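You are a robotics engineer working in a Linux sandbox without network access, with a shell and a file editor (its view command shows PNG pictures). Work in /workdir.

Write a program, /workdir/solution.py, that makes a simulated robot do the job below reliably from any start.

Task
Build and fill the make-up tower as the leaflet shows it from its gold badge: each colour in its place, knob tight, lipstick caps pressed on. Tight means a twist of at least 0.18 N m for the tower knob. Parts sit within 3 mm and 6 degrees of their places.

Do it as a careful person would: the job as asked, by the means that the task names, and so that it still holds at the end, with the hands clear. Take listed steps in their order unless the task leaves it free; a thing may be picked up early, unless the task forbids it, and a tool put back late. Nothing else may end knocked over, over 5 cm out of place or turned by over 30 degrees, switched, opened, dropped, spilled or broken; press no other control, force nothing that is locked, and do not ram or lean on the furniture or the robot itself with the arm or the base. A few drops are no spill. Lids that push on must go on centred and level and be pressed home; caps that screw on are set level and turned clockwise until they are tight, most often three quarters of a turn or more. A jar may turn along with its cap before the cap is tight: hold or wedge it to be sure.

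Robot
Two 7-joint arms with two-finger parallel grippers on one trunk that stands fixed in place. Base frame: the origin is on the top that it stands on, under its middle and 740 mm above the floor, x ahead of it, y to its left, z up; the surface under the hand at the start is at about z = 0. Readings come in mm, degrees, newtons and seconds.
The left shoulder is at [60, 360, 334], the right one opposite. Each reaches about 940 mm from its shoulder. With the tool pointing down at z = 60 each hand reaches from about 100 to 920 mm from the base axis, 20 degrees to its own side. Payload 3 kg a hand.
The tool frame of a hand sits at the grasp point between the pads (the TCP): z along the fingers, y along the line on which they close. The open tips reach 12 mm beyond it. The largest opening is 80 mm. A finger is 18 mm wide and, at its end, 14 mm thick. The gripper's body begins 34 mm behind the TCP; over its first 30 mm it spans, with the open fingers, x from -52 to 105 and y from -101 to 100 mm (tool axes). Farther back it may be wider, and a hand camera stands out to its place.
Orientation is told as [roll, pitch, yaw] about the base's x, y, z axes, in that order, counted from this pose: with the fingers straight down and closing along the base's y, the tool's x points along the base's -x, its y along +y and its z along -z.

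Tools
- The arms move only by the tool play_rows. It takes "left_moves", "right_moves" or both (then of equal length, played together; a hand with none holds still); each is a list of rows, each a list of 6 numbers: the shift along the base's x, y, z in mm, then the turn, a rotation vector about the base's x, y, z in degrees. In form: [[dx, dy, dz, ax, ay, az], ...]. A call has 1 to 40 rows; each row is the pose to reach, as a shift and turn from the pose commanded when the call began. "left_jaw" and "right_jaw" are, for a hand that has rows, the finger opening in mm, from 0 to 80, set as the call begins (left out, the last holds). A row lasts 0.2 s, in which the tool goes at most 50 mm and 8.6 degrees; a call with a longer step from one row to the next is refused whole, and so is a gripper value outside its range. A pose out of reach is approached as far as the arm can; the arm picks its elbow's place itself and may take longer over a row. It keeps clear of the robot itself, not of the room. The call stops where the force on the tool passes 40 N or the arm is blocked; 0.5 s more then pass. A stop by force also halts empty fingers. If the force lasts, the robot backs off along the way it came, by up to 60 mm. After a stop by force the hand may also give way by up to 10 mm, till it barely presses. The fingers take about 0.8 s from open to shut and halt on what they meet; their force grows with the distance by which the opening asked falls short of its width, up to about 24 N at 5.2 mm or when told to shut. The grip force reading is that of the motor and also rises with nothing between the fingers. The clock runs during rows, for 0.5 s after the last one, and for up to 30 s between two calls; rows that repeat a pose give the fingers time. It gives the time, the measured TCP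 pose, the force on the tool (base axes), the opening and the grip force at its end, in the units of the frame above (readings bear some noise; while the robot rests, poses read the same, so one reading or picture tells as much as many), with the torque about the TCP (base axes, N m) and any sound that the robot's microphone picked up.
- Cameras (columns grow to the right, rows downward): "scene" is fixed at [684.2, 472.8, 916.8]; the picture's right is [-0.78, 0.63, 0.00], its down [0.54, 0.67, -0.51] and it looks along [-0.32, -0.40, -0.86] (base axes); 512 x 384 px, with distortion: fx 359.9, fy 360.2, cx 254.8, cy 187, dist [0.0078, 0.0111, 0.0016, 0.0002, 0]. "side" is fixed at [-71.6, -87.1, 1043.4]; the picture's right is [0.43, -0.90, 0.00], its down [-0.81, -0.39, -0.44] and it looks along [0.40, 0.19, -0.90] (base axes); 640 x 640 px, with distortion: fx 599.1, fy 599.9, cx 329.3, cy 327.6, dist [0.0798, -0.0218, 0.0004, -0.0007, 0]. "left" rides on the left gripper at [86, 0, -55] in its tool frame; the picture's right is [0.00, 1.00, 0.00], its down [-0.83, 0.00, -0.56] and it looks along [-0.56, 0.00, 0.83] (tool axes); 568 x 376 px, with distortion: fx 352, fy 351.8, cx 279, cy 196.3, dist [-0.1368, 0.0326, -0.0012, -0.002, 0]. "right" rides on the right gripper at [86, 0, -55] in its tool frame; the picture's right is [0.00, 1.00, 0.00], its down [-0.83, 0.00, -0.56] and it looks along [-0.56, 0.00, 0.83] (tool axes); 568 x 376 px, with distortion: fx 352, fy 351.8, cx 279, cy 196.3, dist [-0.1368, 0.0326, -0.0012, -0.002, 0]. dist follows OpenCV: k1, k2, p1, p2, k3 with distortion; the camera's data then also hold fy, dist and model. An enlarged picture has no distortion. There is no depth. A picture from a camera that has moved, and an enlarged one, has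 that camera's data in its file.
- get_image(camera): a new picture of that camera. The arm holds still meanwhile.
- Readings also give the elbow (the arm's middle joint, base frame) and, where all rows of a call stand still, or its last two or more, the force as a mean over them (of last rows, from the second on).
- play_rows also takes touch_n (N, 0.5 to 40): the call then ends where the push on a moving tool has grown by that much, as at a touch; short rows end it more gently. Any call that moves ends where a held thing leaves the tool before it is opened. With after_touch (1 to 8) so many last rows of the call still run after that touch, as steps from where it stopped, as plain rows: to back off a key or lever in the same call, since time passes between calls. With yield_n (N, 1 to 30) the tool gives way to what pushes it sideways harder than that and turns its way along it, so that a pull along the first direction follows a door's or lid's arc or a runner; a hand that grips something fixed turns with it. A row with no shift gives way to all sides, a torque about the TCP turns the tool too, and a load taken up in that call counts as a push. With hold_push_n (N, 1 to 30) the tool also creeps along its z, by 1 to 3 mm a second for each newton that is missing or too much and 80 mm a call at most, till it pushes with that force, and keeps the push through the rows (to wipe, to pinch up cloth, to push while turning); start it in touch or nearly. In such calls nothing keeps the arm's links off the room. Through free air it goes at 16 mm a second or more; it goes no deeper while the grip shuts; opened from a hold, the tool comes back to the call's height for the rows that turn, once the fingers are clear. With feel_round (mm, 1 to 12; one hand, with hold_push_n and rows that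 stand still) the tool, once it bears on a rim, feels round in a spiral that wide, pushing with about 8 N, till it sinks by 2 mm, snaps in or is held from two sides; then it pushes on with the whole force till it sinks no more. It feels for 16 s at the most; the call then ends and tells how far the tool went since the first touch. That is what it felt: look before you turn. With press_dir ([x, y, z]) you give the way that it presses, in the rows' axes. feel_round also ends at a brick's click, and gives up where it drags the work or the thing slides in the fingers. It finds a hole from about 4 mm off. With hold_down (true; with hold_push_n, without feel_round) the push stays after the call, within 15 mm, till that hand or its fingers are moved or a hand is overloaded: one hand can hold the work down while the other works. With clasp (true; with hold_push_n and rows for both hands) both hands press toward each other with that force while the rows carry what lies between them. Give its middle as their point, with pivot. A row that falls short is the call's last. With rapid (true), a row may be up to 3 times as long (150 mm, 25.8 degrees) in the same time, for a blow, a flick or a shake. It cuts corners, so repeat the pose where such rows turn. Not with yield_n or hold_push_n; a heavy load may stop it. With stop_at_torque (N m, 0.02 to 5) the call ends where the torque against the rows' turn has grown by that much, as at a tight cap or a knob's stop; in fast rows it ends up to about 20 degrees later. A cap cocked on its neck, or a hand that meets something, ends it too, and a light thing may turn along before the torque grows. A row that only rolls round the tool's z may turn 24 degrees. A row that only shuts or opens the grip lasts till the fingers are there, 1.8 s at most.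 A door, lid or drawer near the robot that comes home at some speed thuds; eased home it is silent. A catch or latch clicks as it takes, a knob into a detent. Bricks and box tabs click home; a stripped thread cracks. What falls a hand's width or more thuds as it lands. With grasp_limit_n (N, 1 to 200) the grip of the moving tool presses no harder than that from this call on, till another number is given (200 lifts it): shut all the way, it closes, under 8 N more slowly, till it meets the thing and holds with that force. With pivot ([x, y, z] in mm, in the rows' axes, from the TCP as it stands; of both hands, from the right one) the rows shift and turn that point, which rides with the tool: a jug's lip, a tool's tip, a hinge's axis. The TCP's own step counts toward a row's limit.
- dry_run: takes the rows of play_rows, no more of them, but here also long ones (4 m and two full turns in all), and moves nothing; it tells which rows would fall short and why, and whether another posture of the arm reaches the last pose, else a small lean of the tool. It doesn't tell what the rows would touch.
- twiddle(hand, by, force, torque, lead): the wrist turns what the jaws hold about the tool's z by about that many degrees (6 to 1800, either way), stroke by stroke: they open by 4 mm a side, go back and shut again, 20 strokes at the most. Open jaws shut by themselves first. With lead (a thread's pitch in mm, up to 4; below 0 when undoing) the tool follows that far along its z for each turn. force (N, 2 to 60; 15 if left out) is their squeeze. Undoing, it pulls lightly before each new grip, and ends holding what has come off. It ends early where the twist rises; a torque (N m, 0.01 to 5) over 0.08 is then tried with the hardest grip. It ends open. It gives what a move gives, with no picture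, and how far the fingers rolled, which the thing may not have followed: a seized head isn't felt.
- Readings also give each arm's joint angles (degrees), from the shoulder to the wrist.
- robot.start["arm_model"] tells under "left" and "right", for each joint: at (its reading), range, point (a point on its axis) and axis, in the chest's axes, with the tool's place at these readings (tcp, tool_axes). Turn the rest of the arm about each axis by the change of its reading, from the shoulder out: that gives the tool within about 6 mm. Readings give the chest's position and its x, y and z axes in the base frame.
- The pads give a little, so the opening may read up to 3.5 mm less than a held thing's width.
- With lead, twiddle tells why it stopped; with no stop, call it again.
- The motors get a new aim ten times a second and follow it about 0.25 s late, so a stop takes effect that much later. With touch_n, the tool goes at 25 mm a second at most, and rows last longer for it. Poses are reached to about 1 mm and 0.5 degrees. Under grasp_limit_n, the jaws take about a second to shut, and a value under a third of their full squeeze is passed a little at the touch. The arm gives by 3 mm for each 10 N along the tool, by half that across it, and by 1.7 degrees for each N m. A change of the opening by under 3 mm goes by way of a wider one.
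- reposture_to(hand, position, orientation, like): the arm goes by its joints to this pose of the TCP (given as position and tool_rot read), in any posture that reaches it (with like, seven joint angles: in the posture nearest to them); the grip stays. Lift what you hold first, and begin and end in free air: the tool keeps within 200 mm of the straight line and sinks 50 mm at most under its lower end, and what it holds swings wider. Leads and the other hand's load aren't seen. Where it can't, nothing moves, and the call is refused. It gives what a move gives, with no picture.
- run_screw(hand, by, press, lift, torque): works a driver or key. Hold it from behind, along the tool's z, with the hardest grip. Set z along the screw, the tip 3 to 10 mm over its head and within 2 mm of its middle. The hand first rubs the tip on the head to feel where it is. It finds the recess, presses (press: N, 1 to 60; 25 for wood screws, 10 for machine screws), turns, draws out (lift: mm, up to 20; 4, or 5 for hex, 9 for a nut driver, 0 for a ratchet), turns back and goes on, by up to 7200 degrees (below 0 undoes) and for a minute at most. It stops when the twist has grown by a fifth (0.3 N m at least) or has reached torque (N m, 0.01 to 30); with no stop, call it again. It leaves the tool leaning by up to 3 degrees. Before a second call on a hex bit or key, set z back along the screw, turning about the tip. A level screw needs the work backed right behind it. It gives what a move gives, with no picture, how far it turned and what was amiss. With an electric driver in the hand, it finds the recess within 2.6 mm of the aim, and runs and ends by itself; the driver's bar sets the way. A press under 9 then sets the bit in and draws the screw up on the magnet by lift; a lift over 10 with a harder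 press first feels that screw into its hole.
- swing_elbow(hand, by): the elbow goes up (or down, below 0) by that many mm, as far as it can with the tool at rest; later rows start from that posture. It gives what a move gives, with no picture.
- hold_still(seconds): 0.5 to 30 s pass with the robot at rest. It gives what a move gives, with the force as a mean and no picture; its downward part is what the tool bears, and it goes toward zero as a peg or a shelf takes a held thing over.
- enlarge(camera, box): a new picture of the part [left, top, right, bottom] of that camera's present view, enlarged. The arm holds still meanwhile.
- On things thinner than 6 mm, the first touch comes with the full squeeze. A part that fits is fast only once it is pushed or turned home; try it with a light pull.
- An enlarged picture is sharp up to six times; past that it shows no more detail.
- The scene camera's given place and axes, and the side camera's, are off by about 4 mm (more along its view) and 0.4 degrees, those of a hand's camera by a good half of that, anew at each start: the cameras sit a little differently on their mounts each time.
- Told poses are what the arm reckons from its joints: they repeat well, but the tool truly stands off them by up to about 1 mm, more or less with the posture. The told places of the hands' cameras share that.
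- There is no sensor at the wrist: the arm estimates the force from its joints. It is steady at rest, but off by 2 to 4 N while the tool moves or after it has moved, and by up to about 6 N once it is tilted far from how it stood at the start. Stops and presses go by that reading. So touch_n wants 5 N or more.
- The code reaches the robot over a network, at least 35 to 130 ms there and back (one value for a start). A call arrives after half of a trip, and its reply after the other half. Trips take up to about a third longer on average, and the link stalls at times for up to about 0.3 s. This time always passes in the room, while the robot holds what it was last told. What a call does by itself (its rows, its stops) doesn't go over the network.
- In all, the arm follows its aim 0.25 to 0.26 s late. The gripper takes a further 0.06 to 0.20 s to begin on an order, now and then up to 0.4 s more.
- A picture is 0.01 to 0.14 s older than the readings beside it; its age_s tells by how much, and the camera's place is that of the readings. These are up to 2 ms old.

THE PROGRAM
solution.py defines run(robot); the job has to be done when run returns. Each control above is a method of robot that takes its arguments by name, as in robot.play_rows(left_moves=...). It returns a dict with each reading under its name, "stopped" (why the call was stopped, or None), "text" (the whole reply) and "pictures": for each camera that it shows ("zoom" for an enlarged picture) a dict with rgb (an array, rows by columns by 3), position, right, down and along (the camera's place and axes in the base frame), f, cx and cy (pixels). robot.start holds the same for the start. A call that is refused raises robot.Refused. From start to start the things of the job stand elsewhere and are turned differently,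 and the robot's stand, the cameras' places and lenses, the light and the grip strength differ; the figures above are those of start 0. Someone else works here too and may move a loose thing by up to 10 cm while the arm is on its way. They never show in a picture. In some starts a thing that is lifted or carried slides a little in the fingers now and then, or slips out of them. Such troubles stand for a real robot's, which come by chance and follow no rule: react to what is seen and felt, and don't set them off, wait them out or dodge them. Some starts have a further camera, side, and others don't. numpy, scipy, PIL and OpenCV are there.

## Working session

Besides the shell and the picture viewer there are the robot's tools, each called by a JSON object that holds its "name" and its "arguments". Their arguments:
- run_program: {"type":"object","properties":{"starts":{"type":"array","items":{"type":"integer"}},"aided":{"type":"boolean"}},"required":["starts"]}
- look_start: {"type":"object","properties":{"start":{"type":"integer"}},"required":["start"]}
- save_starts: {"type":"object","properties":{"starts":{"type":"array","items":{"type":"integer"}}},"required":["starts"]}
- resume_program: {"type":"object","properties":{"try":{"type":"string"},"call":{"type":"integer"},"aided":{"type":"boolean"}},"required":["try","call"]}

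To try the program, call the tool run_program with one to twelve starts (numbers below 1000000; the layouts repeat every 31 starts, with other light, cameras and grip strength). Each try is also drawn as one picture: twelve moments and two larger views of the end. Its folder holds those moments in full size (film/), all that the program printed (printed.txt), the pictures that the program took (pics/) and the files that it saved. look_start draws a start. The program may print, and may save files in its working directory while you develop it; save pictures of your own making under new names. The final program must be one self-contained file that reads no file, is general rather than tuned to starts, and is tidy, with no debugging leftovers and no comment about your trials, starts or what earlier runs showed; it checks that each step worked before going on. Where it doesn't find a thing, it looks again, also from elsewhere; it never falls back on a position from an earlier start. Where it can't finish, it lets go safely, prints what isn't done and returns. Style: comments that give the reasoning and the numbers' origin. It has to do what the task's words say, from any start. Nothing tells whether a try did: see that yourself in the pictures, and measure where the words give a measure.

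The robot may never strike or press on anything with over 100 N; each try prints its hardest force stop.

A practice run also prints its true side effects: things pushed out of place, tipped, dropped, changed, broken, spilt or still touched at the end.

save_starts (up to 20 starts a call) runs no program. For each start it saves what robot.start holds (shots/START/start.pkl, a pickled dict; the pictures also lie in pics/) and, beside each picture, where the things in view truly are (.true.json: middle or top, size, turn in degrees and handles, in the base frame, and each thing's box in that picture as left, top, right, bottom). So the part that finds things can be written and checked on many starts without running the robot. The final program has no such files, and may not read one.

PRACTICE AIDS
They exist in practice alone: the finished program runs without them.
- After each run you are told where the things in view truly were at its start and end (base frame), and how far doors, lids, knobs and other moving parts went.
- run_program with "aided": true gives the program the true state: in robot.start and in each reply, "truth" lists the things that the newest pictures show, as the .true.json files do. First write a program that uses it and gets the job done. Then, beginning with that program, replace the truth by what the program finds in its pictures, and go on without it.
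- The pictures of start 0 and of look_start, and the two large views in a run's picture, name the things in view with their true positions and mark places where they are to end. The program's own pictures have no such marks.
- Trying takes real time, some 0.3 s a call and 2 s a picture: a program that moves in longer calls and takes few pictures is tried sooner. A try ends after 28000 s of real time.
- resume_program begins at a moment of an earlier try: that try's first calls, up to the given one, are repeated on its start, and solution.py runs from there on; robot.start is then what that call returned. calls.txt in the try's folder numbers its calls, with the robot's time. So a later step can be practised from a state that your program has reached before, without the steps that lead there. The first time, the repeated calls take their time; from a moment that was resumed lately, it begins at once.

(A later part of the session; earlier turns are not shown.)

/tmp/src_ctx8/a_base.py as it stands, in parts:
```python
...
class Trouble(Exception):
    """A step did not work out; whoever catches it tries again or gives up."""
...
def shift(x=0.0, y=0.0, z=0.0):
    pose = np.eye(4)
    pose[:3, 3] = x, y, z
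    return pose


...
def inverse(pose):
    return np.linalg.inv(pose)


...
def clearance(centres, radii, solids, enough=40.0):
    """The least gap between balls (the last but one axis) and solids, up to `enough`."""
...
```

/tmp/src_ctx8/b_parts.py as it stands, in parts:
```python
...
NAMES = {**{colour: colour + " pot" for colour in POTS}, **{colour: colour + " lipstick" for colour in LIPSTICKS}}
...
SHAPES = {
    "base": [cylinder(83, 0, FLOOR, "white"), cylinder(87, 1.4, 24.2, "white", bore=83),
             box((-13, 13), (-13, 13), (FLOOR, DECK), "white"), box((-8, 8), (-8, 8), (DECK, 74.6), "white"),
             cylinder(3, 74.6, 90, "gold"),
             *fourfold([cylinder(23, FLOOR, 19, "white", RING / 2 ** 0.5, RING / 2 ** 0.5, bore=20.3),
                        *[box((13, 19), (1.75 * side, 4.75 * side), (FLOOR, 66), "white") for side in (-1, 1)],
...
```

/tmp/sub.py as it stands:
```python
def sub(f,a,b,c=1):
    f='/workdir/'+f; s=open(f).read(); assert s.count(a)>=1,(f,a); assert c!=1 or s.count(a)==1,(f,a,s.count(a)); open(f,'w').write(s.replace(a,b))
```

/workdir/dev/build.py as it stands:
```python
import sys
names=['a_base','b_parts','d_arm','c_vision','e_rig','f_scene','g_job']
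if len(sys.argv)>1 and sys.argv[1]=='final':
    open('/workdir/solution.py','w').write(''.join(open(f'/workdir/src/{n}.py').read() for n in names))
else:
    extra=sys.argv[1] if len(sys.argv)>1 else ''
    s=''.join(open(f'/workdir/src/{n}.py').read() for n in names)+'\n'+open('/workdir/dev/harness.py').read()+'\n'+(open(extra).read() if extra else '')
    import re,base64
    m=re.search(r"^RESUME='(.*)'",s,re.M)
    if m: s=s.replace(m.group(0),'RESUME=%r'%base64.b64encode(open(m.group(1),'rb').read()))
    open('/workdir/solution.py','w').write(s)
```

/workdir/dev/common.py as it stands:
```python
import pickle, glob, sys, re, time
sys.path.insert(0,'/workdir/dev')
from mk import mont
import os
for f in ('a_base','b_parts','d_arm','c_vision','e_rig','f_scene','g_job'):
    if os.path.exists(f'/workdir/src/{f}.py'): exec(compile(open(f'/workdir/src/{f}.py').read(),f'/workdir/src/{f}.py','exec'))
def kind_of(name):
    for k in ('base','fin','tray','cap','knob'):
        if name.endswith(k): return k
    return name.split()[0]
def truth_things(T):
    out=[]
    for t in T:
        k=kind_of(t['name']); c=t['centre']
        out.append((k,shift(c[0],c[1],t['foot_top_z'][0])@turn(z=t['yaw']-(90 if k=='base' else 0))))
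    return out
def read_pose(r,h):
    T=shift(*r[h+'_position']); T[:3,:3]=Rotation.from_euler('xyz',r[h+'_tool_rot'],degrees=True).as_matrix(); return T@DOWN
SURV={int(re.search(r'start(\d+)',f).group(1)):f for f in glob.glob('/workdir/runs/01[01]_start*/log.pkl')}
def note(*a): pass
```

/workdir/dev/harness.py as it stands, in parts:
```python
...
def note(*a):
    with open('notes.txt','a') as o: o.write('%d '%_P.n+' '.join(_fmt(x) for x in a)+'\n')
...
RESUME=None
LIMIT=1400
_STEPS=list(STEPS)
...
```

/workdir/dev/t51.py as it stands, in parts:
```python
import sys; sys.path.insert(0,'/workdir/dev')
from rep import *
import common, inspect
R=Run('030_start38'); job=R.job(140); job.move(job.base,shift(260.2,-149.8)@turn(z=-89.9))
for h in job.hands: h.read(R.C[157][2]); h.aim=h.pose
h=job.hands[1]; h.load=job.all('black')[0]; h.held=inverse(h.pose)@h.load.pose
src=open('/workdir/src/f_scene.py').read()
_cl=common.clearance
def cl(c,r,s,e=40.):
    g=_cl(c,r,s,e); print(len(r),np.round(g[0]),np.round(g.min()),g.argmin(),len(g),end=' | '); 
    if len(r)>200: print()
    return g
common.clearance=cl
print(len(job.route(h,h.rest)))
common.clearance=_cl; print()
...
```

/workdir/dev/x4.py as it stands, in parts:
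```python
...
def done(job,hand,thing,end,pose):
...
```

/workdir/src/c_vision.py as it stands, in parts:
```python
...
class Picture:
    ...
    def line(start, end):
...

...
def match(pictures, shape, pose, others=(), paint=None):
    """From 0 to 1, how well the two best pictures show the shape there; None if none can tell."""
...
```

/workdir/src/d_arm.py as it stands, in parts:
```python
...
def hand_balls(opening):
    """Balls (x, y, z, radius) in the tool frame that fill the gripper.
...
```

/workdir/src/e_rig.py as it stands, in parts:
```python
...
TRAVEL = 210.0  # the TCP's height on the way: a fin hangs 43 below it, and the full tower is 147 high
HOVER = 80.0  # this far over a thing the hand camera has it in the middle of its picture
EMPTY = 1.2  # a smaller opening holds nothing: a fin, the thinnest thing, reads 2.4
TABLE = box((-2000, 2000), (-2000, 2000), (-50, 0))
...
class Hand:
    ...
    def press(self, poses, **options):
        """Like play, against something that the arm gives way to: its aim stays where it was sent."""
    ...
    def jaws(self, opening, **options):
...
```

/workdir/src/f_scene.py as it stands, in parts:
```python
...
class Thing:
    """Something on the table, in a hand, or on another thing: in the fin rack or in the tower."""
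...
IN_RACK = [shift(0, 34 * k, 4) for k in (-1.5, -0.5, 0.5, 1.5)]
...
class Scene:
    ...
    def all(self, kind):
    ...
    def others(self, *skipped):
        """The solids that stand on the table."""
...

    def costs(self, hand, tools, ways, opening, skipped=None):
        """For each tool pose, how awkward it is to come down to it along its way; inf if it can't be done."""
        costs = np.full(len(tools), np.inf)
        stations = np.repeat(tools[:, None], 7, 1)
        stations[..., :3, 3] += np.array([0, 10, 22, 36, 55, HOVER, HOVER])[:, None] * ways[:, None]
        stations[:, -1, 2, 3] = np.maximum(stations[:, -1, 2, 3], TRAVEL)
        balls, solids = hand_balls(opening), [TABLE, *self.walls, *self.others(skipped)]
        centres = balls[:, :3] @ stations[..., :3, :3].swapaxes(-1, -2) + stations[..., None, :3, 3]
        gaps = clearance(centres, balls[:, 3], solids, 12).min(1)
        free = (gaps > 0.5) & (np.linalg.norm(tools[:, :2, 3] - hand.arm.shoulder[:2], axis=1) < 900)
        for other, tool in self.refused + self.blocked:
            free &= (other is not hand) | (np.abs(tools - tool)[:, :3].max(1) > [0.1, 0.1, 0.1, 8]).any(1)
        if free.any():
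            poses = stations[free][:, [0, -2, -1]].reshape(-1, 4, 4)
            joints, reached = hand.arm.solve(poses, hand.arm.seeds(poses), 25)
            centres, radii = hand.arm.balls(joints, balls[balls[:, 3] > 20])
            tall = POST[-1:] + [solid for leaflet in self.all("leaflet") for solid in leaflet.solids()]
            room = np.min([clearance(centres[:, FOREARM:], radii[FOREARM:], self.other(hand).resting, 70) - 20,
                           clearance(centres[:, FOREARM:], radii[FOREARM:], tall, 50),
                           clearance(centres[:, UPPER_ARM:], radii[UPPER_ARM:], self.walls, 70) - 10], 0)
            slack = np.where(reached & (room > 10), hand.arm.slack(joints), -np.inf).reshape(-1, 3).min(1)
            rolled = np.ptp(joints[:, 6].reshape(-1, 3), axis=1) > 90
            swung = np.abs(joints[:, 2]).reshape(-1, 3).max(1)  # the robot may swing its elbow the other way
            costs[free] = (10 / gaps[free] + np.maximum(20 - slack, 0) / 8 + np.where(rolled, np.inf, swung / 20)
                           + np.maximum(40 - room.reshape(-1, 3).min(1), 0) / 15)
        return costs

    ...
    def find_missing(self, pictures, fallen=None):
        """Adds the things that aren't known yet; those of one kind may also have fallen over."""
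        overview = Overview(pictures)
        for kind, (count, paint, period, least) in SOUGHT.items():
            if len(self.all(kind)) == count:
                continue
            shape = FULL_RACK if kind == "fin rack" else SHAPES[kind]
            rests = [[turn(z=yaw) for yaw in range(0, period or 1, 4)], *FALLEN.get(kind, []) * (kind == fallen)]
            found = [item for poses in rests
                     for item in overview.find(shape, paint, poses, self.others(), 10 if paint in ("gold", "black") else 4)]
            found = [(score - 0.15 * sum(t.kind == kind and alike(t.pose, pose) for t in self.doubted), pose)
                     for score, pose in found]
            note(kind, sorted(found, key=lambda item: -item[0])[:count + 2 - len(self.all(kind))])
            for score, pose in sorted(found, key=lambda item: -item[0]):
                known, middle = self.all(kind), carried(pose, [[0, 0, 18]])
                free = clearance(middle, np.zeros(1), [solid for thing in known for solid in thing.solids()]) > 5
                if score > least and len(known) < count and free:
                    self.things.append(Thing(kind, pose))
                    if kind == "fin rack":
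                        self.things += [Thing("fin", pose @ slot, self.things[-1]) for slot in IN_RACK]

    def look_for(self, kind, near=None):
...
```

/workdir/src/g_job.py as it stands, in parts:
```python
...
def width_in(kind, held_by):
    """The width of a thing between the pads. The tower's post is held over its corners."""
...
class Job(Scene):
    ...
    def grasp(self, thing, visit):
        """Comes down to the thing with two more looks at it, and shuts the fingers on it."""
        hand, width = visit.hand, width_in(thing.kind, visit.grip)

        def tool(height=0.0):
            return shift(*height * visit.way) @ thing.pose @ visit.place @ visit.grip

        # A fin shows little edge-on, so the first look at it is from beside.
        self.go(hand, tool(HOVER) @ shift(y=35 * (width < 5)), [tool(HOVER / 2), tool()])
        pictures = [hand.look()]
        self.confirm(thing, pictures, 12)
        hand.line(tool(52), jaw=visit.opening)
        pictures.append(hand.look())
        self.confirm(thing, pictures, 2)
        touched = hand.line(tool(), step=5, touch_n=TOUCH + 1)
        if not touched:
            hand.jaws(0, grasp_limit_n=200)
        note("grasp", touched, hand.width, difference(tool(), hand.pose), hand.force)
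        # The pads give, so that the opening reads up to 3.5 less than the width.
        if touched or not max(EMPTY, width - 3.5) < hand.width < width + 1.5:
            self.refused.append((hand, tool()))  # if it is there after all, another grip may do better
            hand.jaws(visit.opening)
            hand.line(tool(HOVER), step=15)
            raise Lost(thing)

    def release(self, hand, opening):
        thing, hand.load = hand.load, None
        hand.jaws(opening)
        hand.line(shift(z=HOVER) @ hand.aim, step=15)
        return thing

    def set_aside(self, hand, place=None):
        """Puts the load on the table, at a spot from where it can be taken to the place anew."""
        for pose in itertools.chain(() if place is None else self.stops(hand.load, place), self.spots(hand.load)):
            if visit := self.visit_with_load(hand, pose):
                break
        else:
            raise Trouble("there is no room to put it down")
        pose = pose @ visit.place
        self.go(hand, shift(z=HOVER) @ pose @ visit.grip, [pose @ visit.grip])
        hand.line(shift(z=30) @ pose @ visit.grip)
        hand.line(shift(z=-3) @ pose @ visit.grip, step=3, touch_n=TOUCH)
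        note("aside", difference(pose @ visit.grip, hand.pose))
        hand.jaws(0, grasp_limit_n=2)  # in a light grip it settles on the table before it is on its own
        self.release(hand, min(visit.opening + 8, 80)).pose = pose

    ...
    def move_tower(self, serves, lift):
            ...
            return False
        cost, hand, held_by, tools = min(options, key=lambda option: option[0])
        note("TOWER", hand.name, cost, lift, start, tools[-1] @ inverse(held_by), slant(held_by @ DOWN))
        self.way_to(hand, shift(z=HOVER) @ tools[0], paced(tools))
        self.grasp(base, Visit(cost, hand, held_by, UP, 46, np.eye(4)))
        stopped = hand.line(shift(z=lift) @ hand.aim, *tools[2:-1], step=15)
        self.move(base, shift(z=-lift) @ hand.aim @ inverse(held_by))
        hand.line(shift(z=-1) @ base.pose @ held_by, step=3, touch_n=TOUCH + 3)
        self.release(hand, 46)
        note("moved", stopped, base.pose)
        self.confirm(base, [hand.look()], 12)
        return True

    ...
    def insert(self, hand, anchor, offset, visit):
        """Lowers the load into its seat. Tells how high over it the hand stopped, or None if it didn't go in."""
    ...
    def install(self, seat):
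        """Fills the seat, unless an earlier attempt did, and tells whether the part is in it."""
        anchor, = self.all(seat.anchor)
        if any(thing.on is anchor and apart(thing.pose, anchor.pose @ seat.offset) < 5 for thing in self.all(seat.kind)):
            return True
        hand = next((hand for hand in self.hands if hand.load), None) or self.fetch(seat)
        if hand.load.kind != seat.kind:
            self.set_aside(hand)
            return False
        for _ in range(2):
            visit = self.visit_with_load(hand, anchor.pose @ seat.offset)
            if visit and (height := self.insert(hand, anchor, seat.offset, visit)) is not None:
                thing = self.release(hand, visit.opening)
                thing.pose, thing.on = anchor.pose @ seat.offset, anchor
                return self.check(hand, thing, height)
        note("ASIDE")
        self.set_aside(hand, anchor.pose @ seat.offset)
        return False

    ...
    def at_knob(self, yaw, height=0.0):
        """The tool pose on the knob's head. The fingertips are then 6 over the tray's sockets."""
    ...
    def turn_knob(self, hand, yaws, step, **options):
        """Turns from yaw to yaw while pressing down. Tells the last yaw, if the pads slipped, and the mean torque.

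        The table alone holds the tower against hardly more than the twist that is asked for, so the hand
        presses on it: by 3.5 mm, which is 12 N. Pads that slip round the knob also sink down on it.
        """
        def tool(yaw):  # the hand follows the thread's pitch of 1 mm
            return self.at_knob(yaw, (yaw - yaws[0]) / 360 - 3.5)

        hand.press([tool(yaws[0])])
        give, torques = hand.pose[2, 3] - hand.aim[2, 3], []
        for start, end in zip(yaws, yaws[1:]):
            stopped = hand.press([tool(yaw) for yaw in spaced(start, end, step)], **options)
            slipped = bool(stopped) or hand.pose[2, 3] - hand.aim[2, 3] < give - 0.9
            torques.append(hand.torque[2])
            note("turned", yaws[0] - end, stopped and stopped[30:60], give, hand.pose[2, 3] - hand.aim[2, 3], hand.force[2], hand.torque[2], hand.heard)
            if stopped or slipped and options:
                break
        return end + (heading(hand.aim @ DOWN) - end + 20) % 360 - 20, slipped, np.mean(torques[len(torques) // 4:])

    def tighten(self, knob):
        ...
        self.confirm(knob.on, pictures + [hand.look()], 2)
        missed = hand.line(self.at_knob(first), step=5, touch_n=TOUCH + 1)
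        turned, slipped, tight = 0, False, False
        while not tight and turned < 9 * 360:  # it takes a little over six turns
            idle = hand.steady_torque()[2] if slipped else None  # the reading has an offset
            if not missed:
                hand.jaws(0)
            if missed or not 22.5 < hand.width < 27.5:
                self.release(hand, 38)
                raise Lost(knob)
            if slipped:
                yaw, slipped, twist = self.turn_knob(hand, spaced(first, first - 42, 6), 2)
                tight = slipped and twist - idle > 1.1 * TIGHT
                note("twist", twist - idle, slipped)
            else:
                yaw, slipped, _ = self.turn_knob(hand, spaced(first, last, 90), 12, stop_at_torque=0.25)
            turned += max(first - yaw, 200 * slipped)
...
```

```bash
cd /workdir && export OMP_NUM_THREADS=1 && python3 - <<'E'
import sys; sys.path.insert(0,'/tmp')
from sub import sub
sub('src/f_scene.py',"""    def costs(self, hand, tools, ways, opening, skipped=None):
        \"\"\"For each tool pose, how awkward it is to come down to it along its way; inf if it can't be done.\"\"\"
        costs = np.full(len(tools), np.inf)
        stations = np.repeat(tools[:, None], 7, 1)
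        stations[..., :3, 3] += np.array([0, 10, 22, 36, 55, HOVER, HOVER])[:, None] * ways[:, None]
        stations[:, -1, 2, 3] = np.maximum(stations[:, -1, 2, 3], TRAVEL)
        balls, solids = hand_balls(opening), [TABLE, *self.walls, *self.others(skipped)]
        centres = balls[:, :3] @ stations[..., :3, :3].swapaxes(-1, -2) + stations[..., None, :3, 3]
        gaps = clearance(centres, balls[:, 3], solids, 12).min(1)
""","""    def gaps(self, tools, opening, skipped):
        \"\"\"How near the gripper comes to anything at each tool pose, up to 12.\"\"\"
        balls = hand_balls(opening)
        centres = balls[:, :3] @ tools[..., :3, :3].swapaxes(-1, -2) + tools[..., None, :3, 3]
        return clearance(centres, balls[:, 3], [TABLE, *self.walls, *self.others(skipped)], 12)

    def costs(self, hand, tools, ways, opening, skipped=None):
        \"\"\"For each tool pose, how awkward it is to come down to it along its way; inf if it can't be done.\"\"\"
        costs = np.full(len(tools), np.inf)
        stations = np.repeat(tools[:, None], 7, 1)
        stations[..., :3, 3] += np.array([0, 10, 22, 36, 55, HOVER, HOVER])[:, None] * ways[:, None]
        stations[:, -1, 2, 3] = np.maximum(stations[:, -1, 2, 3], TRAVEL)
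        gaps, balls = self.gaps(stations, opening, skipped).min(1), hand_balls(opening)
""")
sub('src/f_scene.py',"""                        self.things += [Thing("fin", pose @ slot, self.things[-1]) for slot in IN_RACK]
""","""                        rack = self.things[-1]  # the fins that aren't known to be elsewhere stand in it
                        slots = sorted(pose @ IN_RACK, key=lambda slot: -(match(pictures, SHAPES["fin"], slot) or 0))
                        self.things += [Thing("fin", slot, rack) for slot in slots[len(self.all("fin")):]]
""") if 0 else None
sub('src/f_scene.py',"""            if len(self.all(kind)) == count:
                continue
""","""            if len(self.all(kind)) == count or kind == "fin rack" and self.all("fin"):  # it is sought with all fins
                continue
""")
sub('src/g_job.py',"""    def release(self, hand, opening):
        thing, hand.load = hand.load, None
        hand.jaws(opening)
        hand.line(shift(z=HOVER) @ hand.aim, step=15)
        return thing
""","""    def let_go(self, hand, opening):
        hand.jaws(opening)
        hand.line(shift(z=HOVER) @ hand.aim, step=15)

    def release(self, hand):
        \"\"\"Lets go of the load. A light thing may cling to a pad, so the fingers open wide and then feel for it.\"\"\"
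        thing, hand.load = hand.load, None
        way = np.array([shift(z=z) @ hand.aim for z in (0, 10, 22, 36, 55)])
        openings = np.minimum(width_in(thing.kind, inverse(hand.held)) + np.array([20, 14, 10, 7, 4]), 80)
        self.let_go(hand, next((o for o in openings if self.gaps(way, o, thing).min() > 2.5), openings[-1]))
        hand.jaws(0, grasp_limit_n=200)
        note("released", hand.width)
        if hand.width > EMPTY:
            hand.load = thing
            raise Trouble(f"the {NAMES.get(thing.kind, thing.kind)} clings to the fingers")
        return thing
""")
sub('src/g_job.py',"""        self.release(hand, min(visit.opening + 8, 80)).pose = pose""","""        self.release(hand).pose = pose""")
sub('src/g_job.py',"""        self.release(hand, 46)
""","""        self.let_go(hand, 46)
""")
sub('src/g_job.py',"""thing = self.release(hand, visit.opening)""","""thing = self.release(hand)""")
sub('src/g_job.py',"""                self.release(hand, 38)""","""                self.let_go(hand, 38)""")
sub('src/g_job.py',"""            hand.jaws(visit.opening)
            hand.line(tool(HOVER), step=15)""","""            hand.jaws(visit.opening)
            hand.line(tool(HOVER), step=15)""")
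sub('src/g_job.py',"""        presses on it: by 3.5 mm, which is 12 N. Pads that slip round the knob also sink down on it.
        \"\"\"
        def tool(yaw):  # the hand follows the thread's pitch of 1 mm
            return self.at_knob(yaw, (yaw - yaws[0]) / 360 - 3.5)

        hand.press([tool(yaws[0])])
""","""        presses on it: by 3.5 mm, which is 12 N. Pads that slip round the knob also sink down on it.
        \"\"\"
        def tool(yaw):  # the hand follows the thread's pitch of 1 mm
            return self.at_knob(yaw, (yaw - yaws[0]) / 360 - depth)

        depth = 3.5
        hand.press([tool(yaws[0])])
        if hand.force[2] > 16:  # a folded arm is stiffer, and under such a push the pads would creep
            depth *= 11 / hand.force[2]
            hand.press([tool(yaws[0])])
""")
sub('src/g_job.py',"< give - 0.9","< 0.72 * give")
sub('dev/harness.py',"LIMIT=1400","LIMIT=2000")
E
grep -n "def play_rows" -A48 dev/mock.py | head -90
```

```text
50:    def play_rows(s,**k):
51-        s.n+=1; stopped=None
52-        for h in HANDS:
53-            if h+'_moves' not in k: continue
54-            rows=np.array(k[h+'_moves']); assert len(rows)<=40
55-            P=[s.pose[h]]+[nudged(s.pose[h],r) for r in rows]; d=np.array([difference(a,b) for a,b in zip(P,P[1:])])
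56-            assert np.linalg.norm(d[:,:3],axis=1).max()<=50,d
57-            assert all(np.linalg.norm(x[3:])<=8.6 or (np.linalg.norm(x[3:])<=24 and np.linalg.norm(np.cross(x[3:],p[:3,2]))<.5) for x,p in zip(d,P)),d
58-            if h+'_jaw' in k: s.jaw(h,k[h+'_jaw'])
59-            for P,q,ok in s.follow(h,rows):
60-                if not ok: s.warn.append(f'{s.n} {h} short {np.round(P[:3,3])} {np.round(q)}'); break
61-                up=P[2,3]-s.pose[h][2,3]; roll=difference(s.pose[h],P)[5]; s.pose[h],s.q[h]=P,q; s.t+=.2
62-                t=s.load[h] and s.load[h][0]
63-                if t and t.kind=='knob' and apart(t.pose,s.base.pose)<3 and t.pose[2,3]<82 and s.load[h][2] and P[2,3]<112:
64-                    s.screwed-=roll
65-                    if s.screwed>2200 and 'stop_at_torque' in k: stopped='torque'
66-                    if stopped: break
67-                    continue
68-                if not t and s.w[h]<1 and up<0 and 'touch_n' in k:
69-                    tips=carried(P,[(x,y,12) for x in(-9,0,9) for y in (-10,0,10)]); tips[:,2]+=30
70-                    gap=min(cast(p,np.array([[0,0,-1.]]),s.solids())[2][0]-30 for p in tips)
71-                    if gap<0: s.pose[h]=shift(z=-gap)@P; stopped='touch'; break
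72-                    continue
73-                if t:
74-                    if t.kind=='base':
75-                        for x in s.things:
76-                            if x is not t and apart(x.pose,t.pose)<80 and x.pose[2,3]>t.pose[2,3]+8: x.pose=P@s.load[h][1]@inverse(t.pose)@x.pose
77-                    t.pose=P@s.load[h][1]; low=s.lowest(t)-s.support(t)
78-                    if low<0 and up<0 and ('touch_n' in k or 'hold_push_n' in k):
79-                        s.pose[h]=shift(z=-low)@P; t.pose=s.pose[h]@s.load[h][1]; stopped='touch' if 'touch_n' in k else None
80-                    if t.pose[2,3]>60 and s.lifts in s.events and up>0: stopped=s.event(h,s.events.pop(s.lifts))
81-                b=hand_balls(s.w[h]); near=[x for x in s.things if x is t or distance(P[:3,3],x.solids()[0]._replace(bore=0))<8 or x.kind=='tray' and apart(x.pose,P)<50 and P[2,3]-x.pose[2,3]<45]
82-                g=clearance(carried(P,b[:,:3]),b[:,3],[TABLE]+s.solids(*near))
83-                if g<-.3: s.warn.append(f'{s.n} {h} hit {g:.1f} {np.round(P[:3,3])}')
84-                if stopped: break
85-            if s.screwed>2200 and s.load[h] and s.load[h][0].kind=='knob' and abs(rows[-1][5])>3:
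86-                s.sunk+=.3; r=s.reply(stopped); r[h+'_position'][2]-=s.sunk; return r
87-        s.t+=.5; return s.reply(stopped)
88-    def event(s,h,e):
89-        t=s.load[h][0]
90-        if e=='slide': s.load[h]=(t,shift(z=-8)@t.pose if 0 else inverse(s.pose[h])@shift(z=-8)@t.pose,0); return None
91-        s.load[h]=None; s.w[h]=0
92-        while True:
93-            p=shift(*(t.pose[:2,3]+s.rng.normal(0,50,2)))@turn(z=s.rng.uniform(0,360))
94-            if clearance(carried(p,[[0,0,10]]),np.zeros(1),s.solids(t),90)>(60 if t.kind in('tray','fin') else 45): break
95-        t.pose=p@([[np.eye(4)]]+FALLEN.get(t.kind,[]))[e][0]; return 'the held thing left the tool'
96-    def jaw(s,h,w):
97-        P=s.pose[h]
98-        if s.load[h] and w>s.w[h]:
```

```bash
cd /workdir && export OMP_NUM_THREADS=1 && python3 dev/t51.py 2>&1 | cut -c1-200 | head -20; (timeout 500 python3 dev/mock.py '[7,24]' blind > /tmp/a.txt 2>&1 & timeout 500 python3 dev/mock.py '[13,2]' blind > /tmp/b.txt 2>&1; wait); cat /tmp/a.txt /tmp/b.txt | cut -c1-300
```

```text
95 40.0 -55.0 10 33 | 8 40.0 -34.0 10 33 | 112 40.0 40.0 0 33 | 95 40.0 -57.0 11 35 | 8 40.0 -13.0 9 35 | 112 40.0 40.0 0 35 | 95 40.0 -57.0 12 37 | 8 40.0 -14.0 9 37 | 112 40.0 40.0 0 37 | 95 40.0 -4

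[[150. -15.   5. 163. -56.  74. -32.]
 [157. -42.  20. 159. -34.  98. -51.]
 [162. -67.  17. 172. -35. 106. -60.]] [ True  True False]
[[150. -14.   6. 162. -56.  74. -31.]
 [157. -41.  20. 158. -34.  99. -50.]
 [162. -67.  17. 172. -35. 106. -60.]] [ True  True  True]
[[0.0, 0.0, 0.0, 0.0, 0.0, 0.0], [-23.0, 103.0, -33.0, -6.0, 4.0, 28.0], [-77.0, 182.0, -64.0, -13.0, 7.0, 57.0], [-146.0, 229.0, -93.0, -23.0, 7.0, 84.0], [-215.0, 248.0, -121.0, -34.0, 6.0, 111.0], 
[[-12.0, -4.0, -5.0, -1.0, -2.0, 7.0], [-51.0, -23.0, -25.0, -5.0, -11.0, 34.0], [-84.0, -43.0, -43.0, -5.0, -22.0, 61.0], [-178.0, 43.0, -152.0, -4.0, -24.0, 62.0], [-184.0, 57.0, -298.0, -5.0, -22.0
7 ok calls 508 sim 645 cpu 62 ['396 dry right [162. -68.  30.] [ 69.  13.  -2. 169. -14.  -2. 125.]', '398 dry right [162. -68.  30.] [ 68.  13.  -2. 169. -16.  -2. 127.]']
24 ok calls 494 sim 639 cpu 53 ['134 repost', '363 repost', '449 repost']
13 ok calls 495 sim 668 cpu 61 ['112 repost', '233 repost', '406 repost']
2 ok calls 495 sim 630 cpu 51 ['174 repost', '325 repost', '363 repost']
```

```bash
cd /workdir && export OMP_NUM_THREADS=1 && python3 dev/t51.py 2>&1 | head -2 | sed 's/.*| //' | cut -c1-100; python3 dev/build.py && cp -r src /tmp/src_ctx10a
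```

```text
44
```

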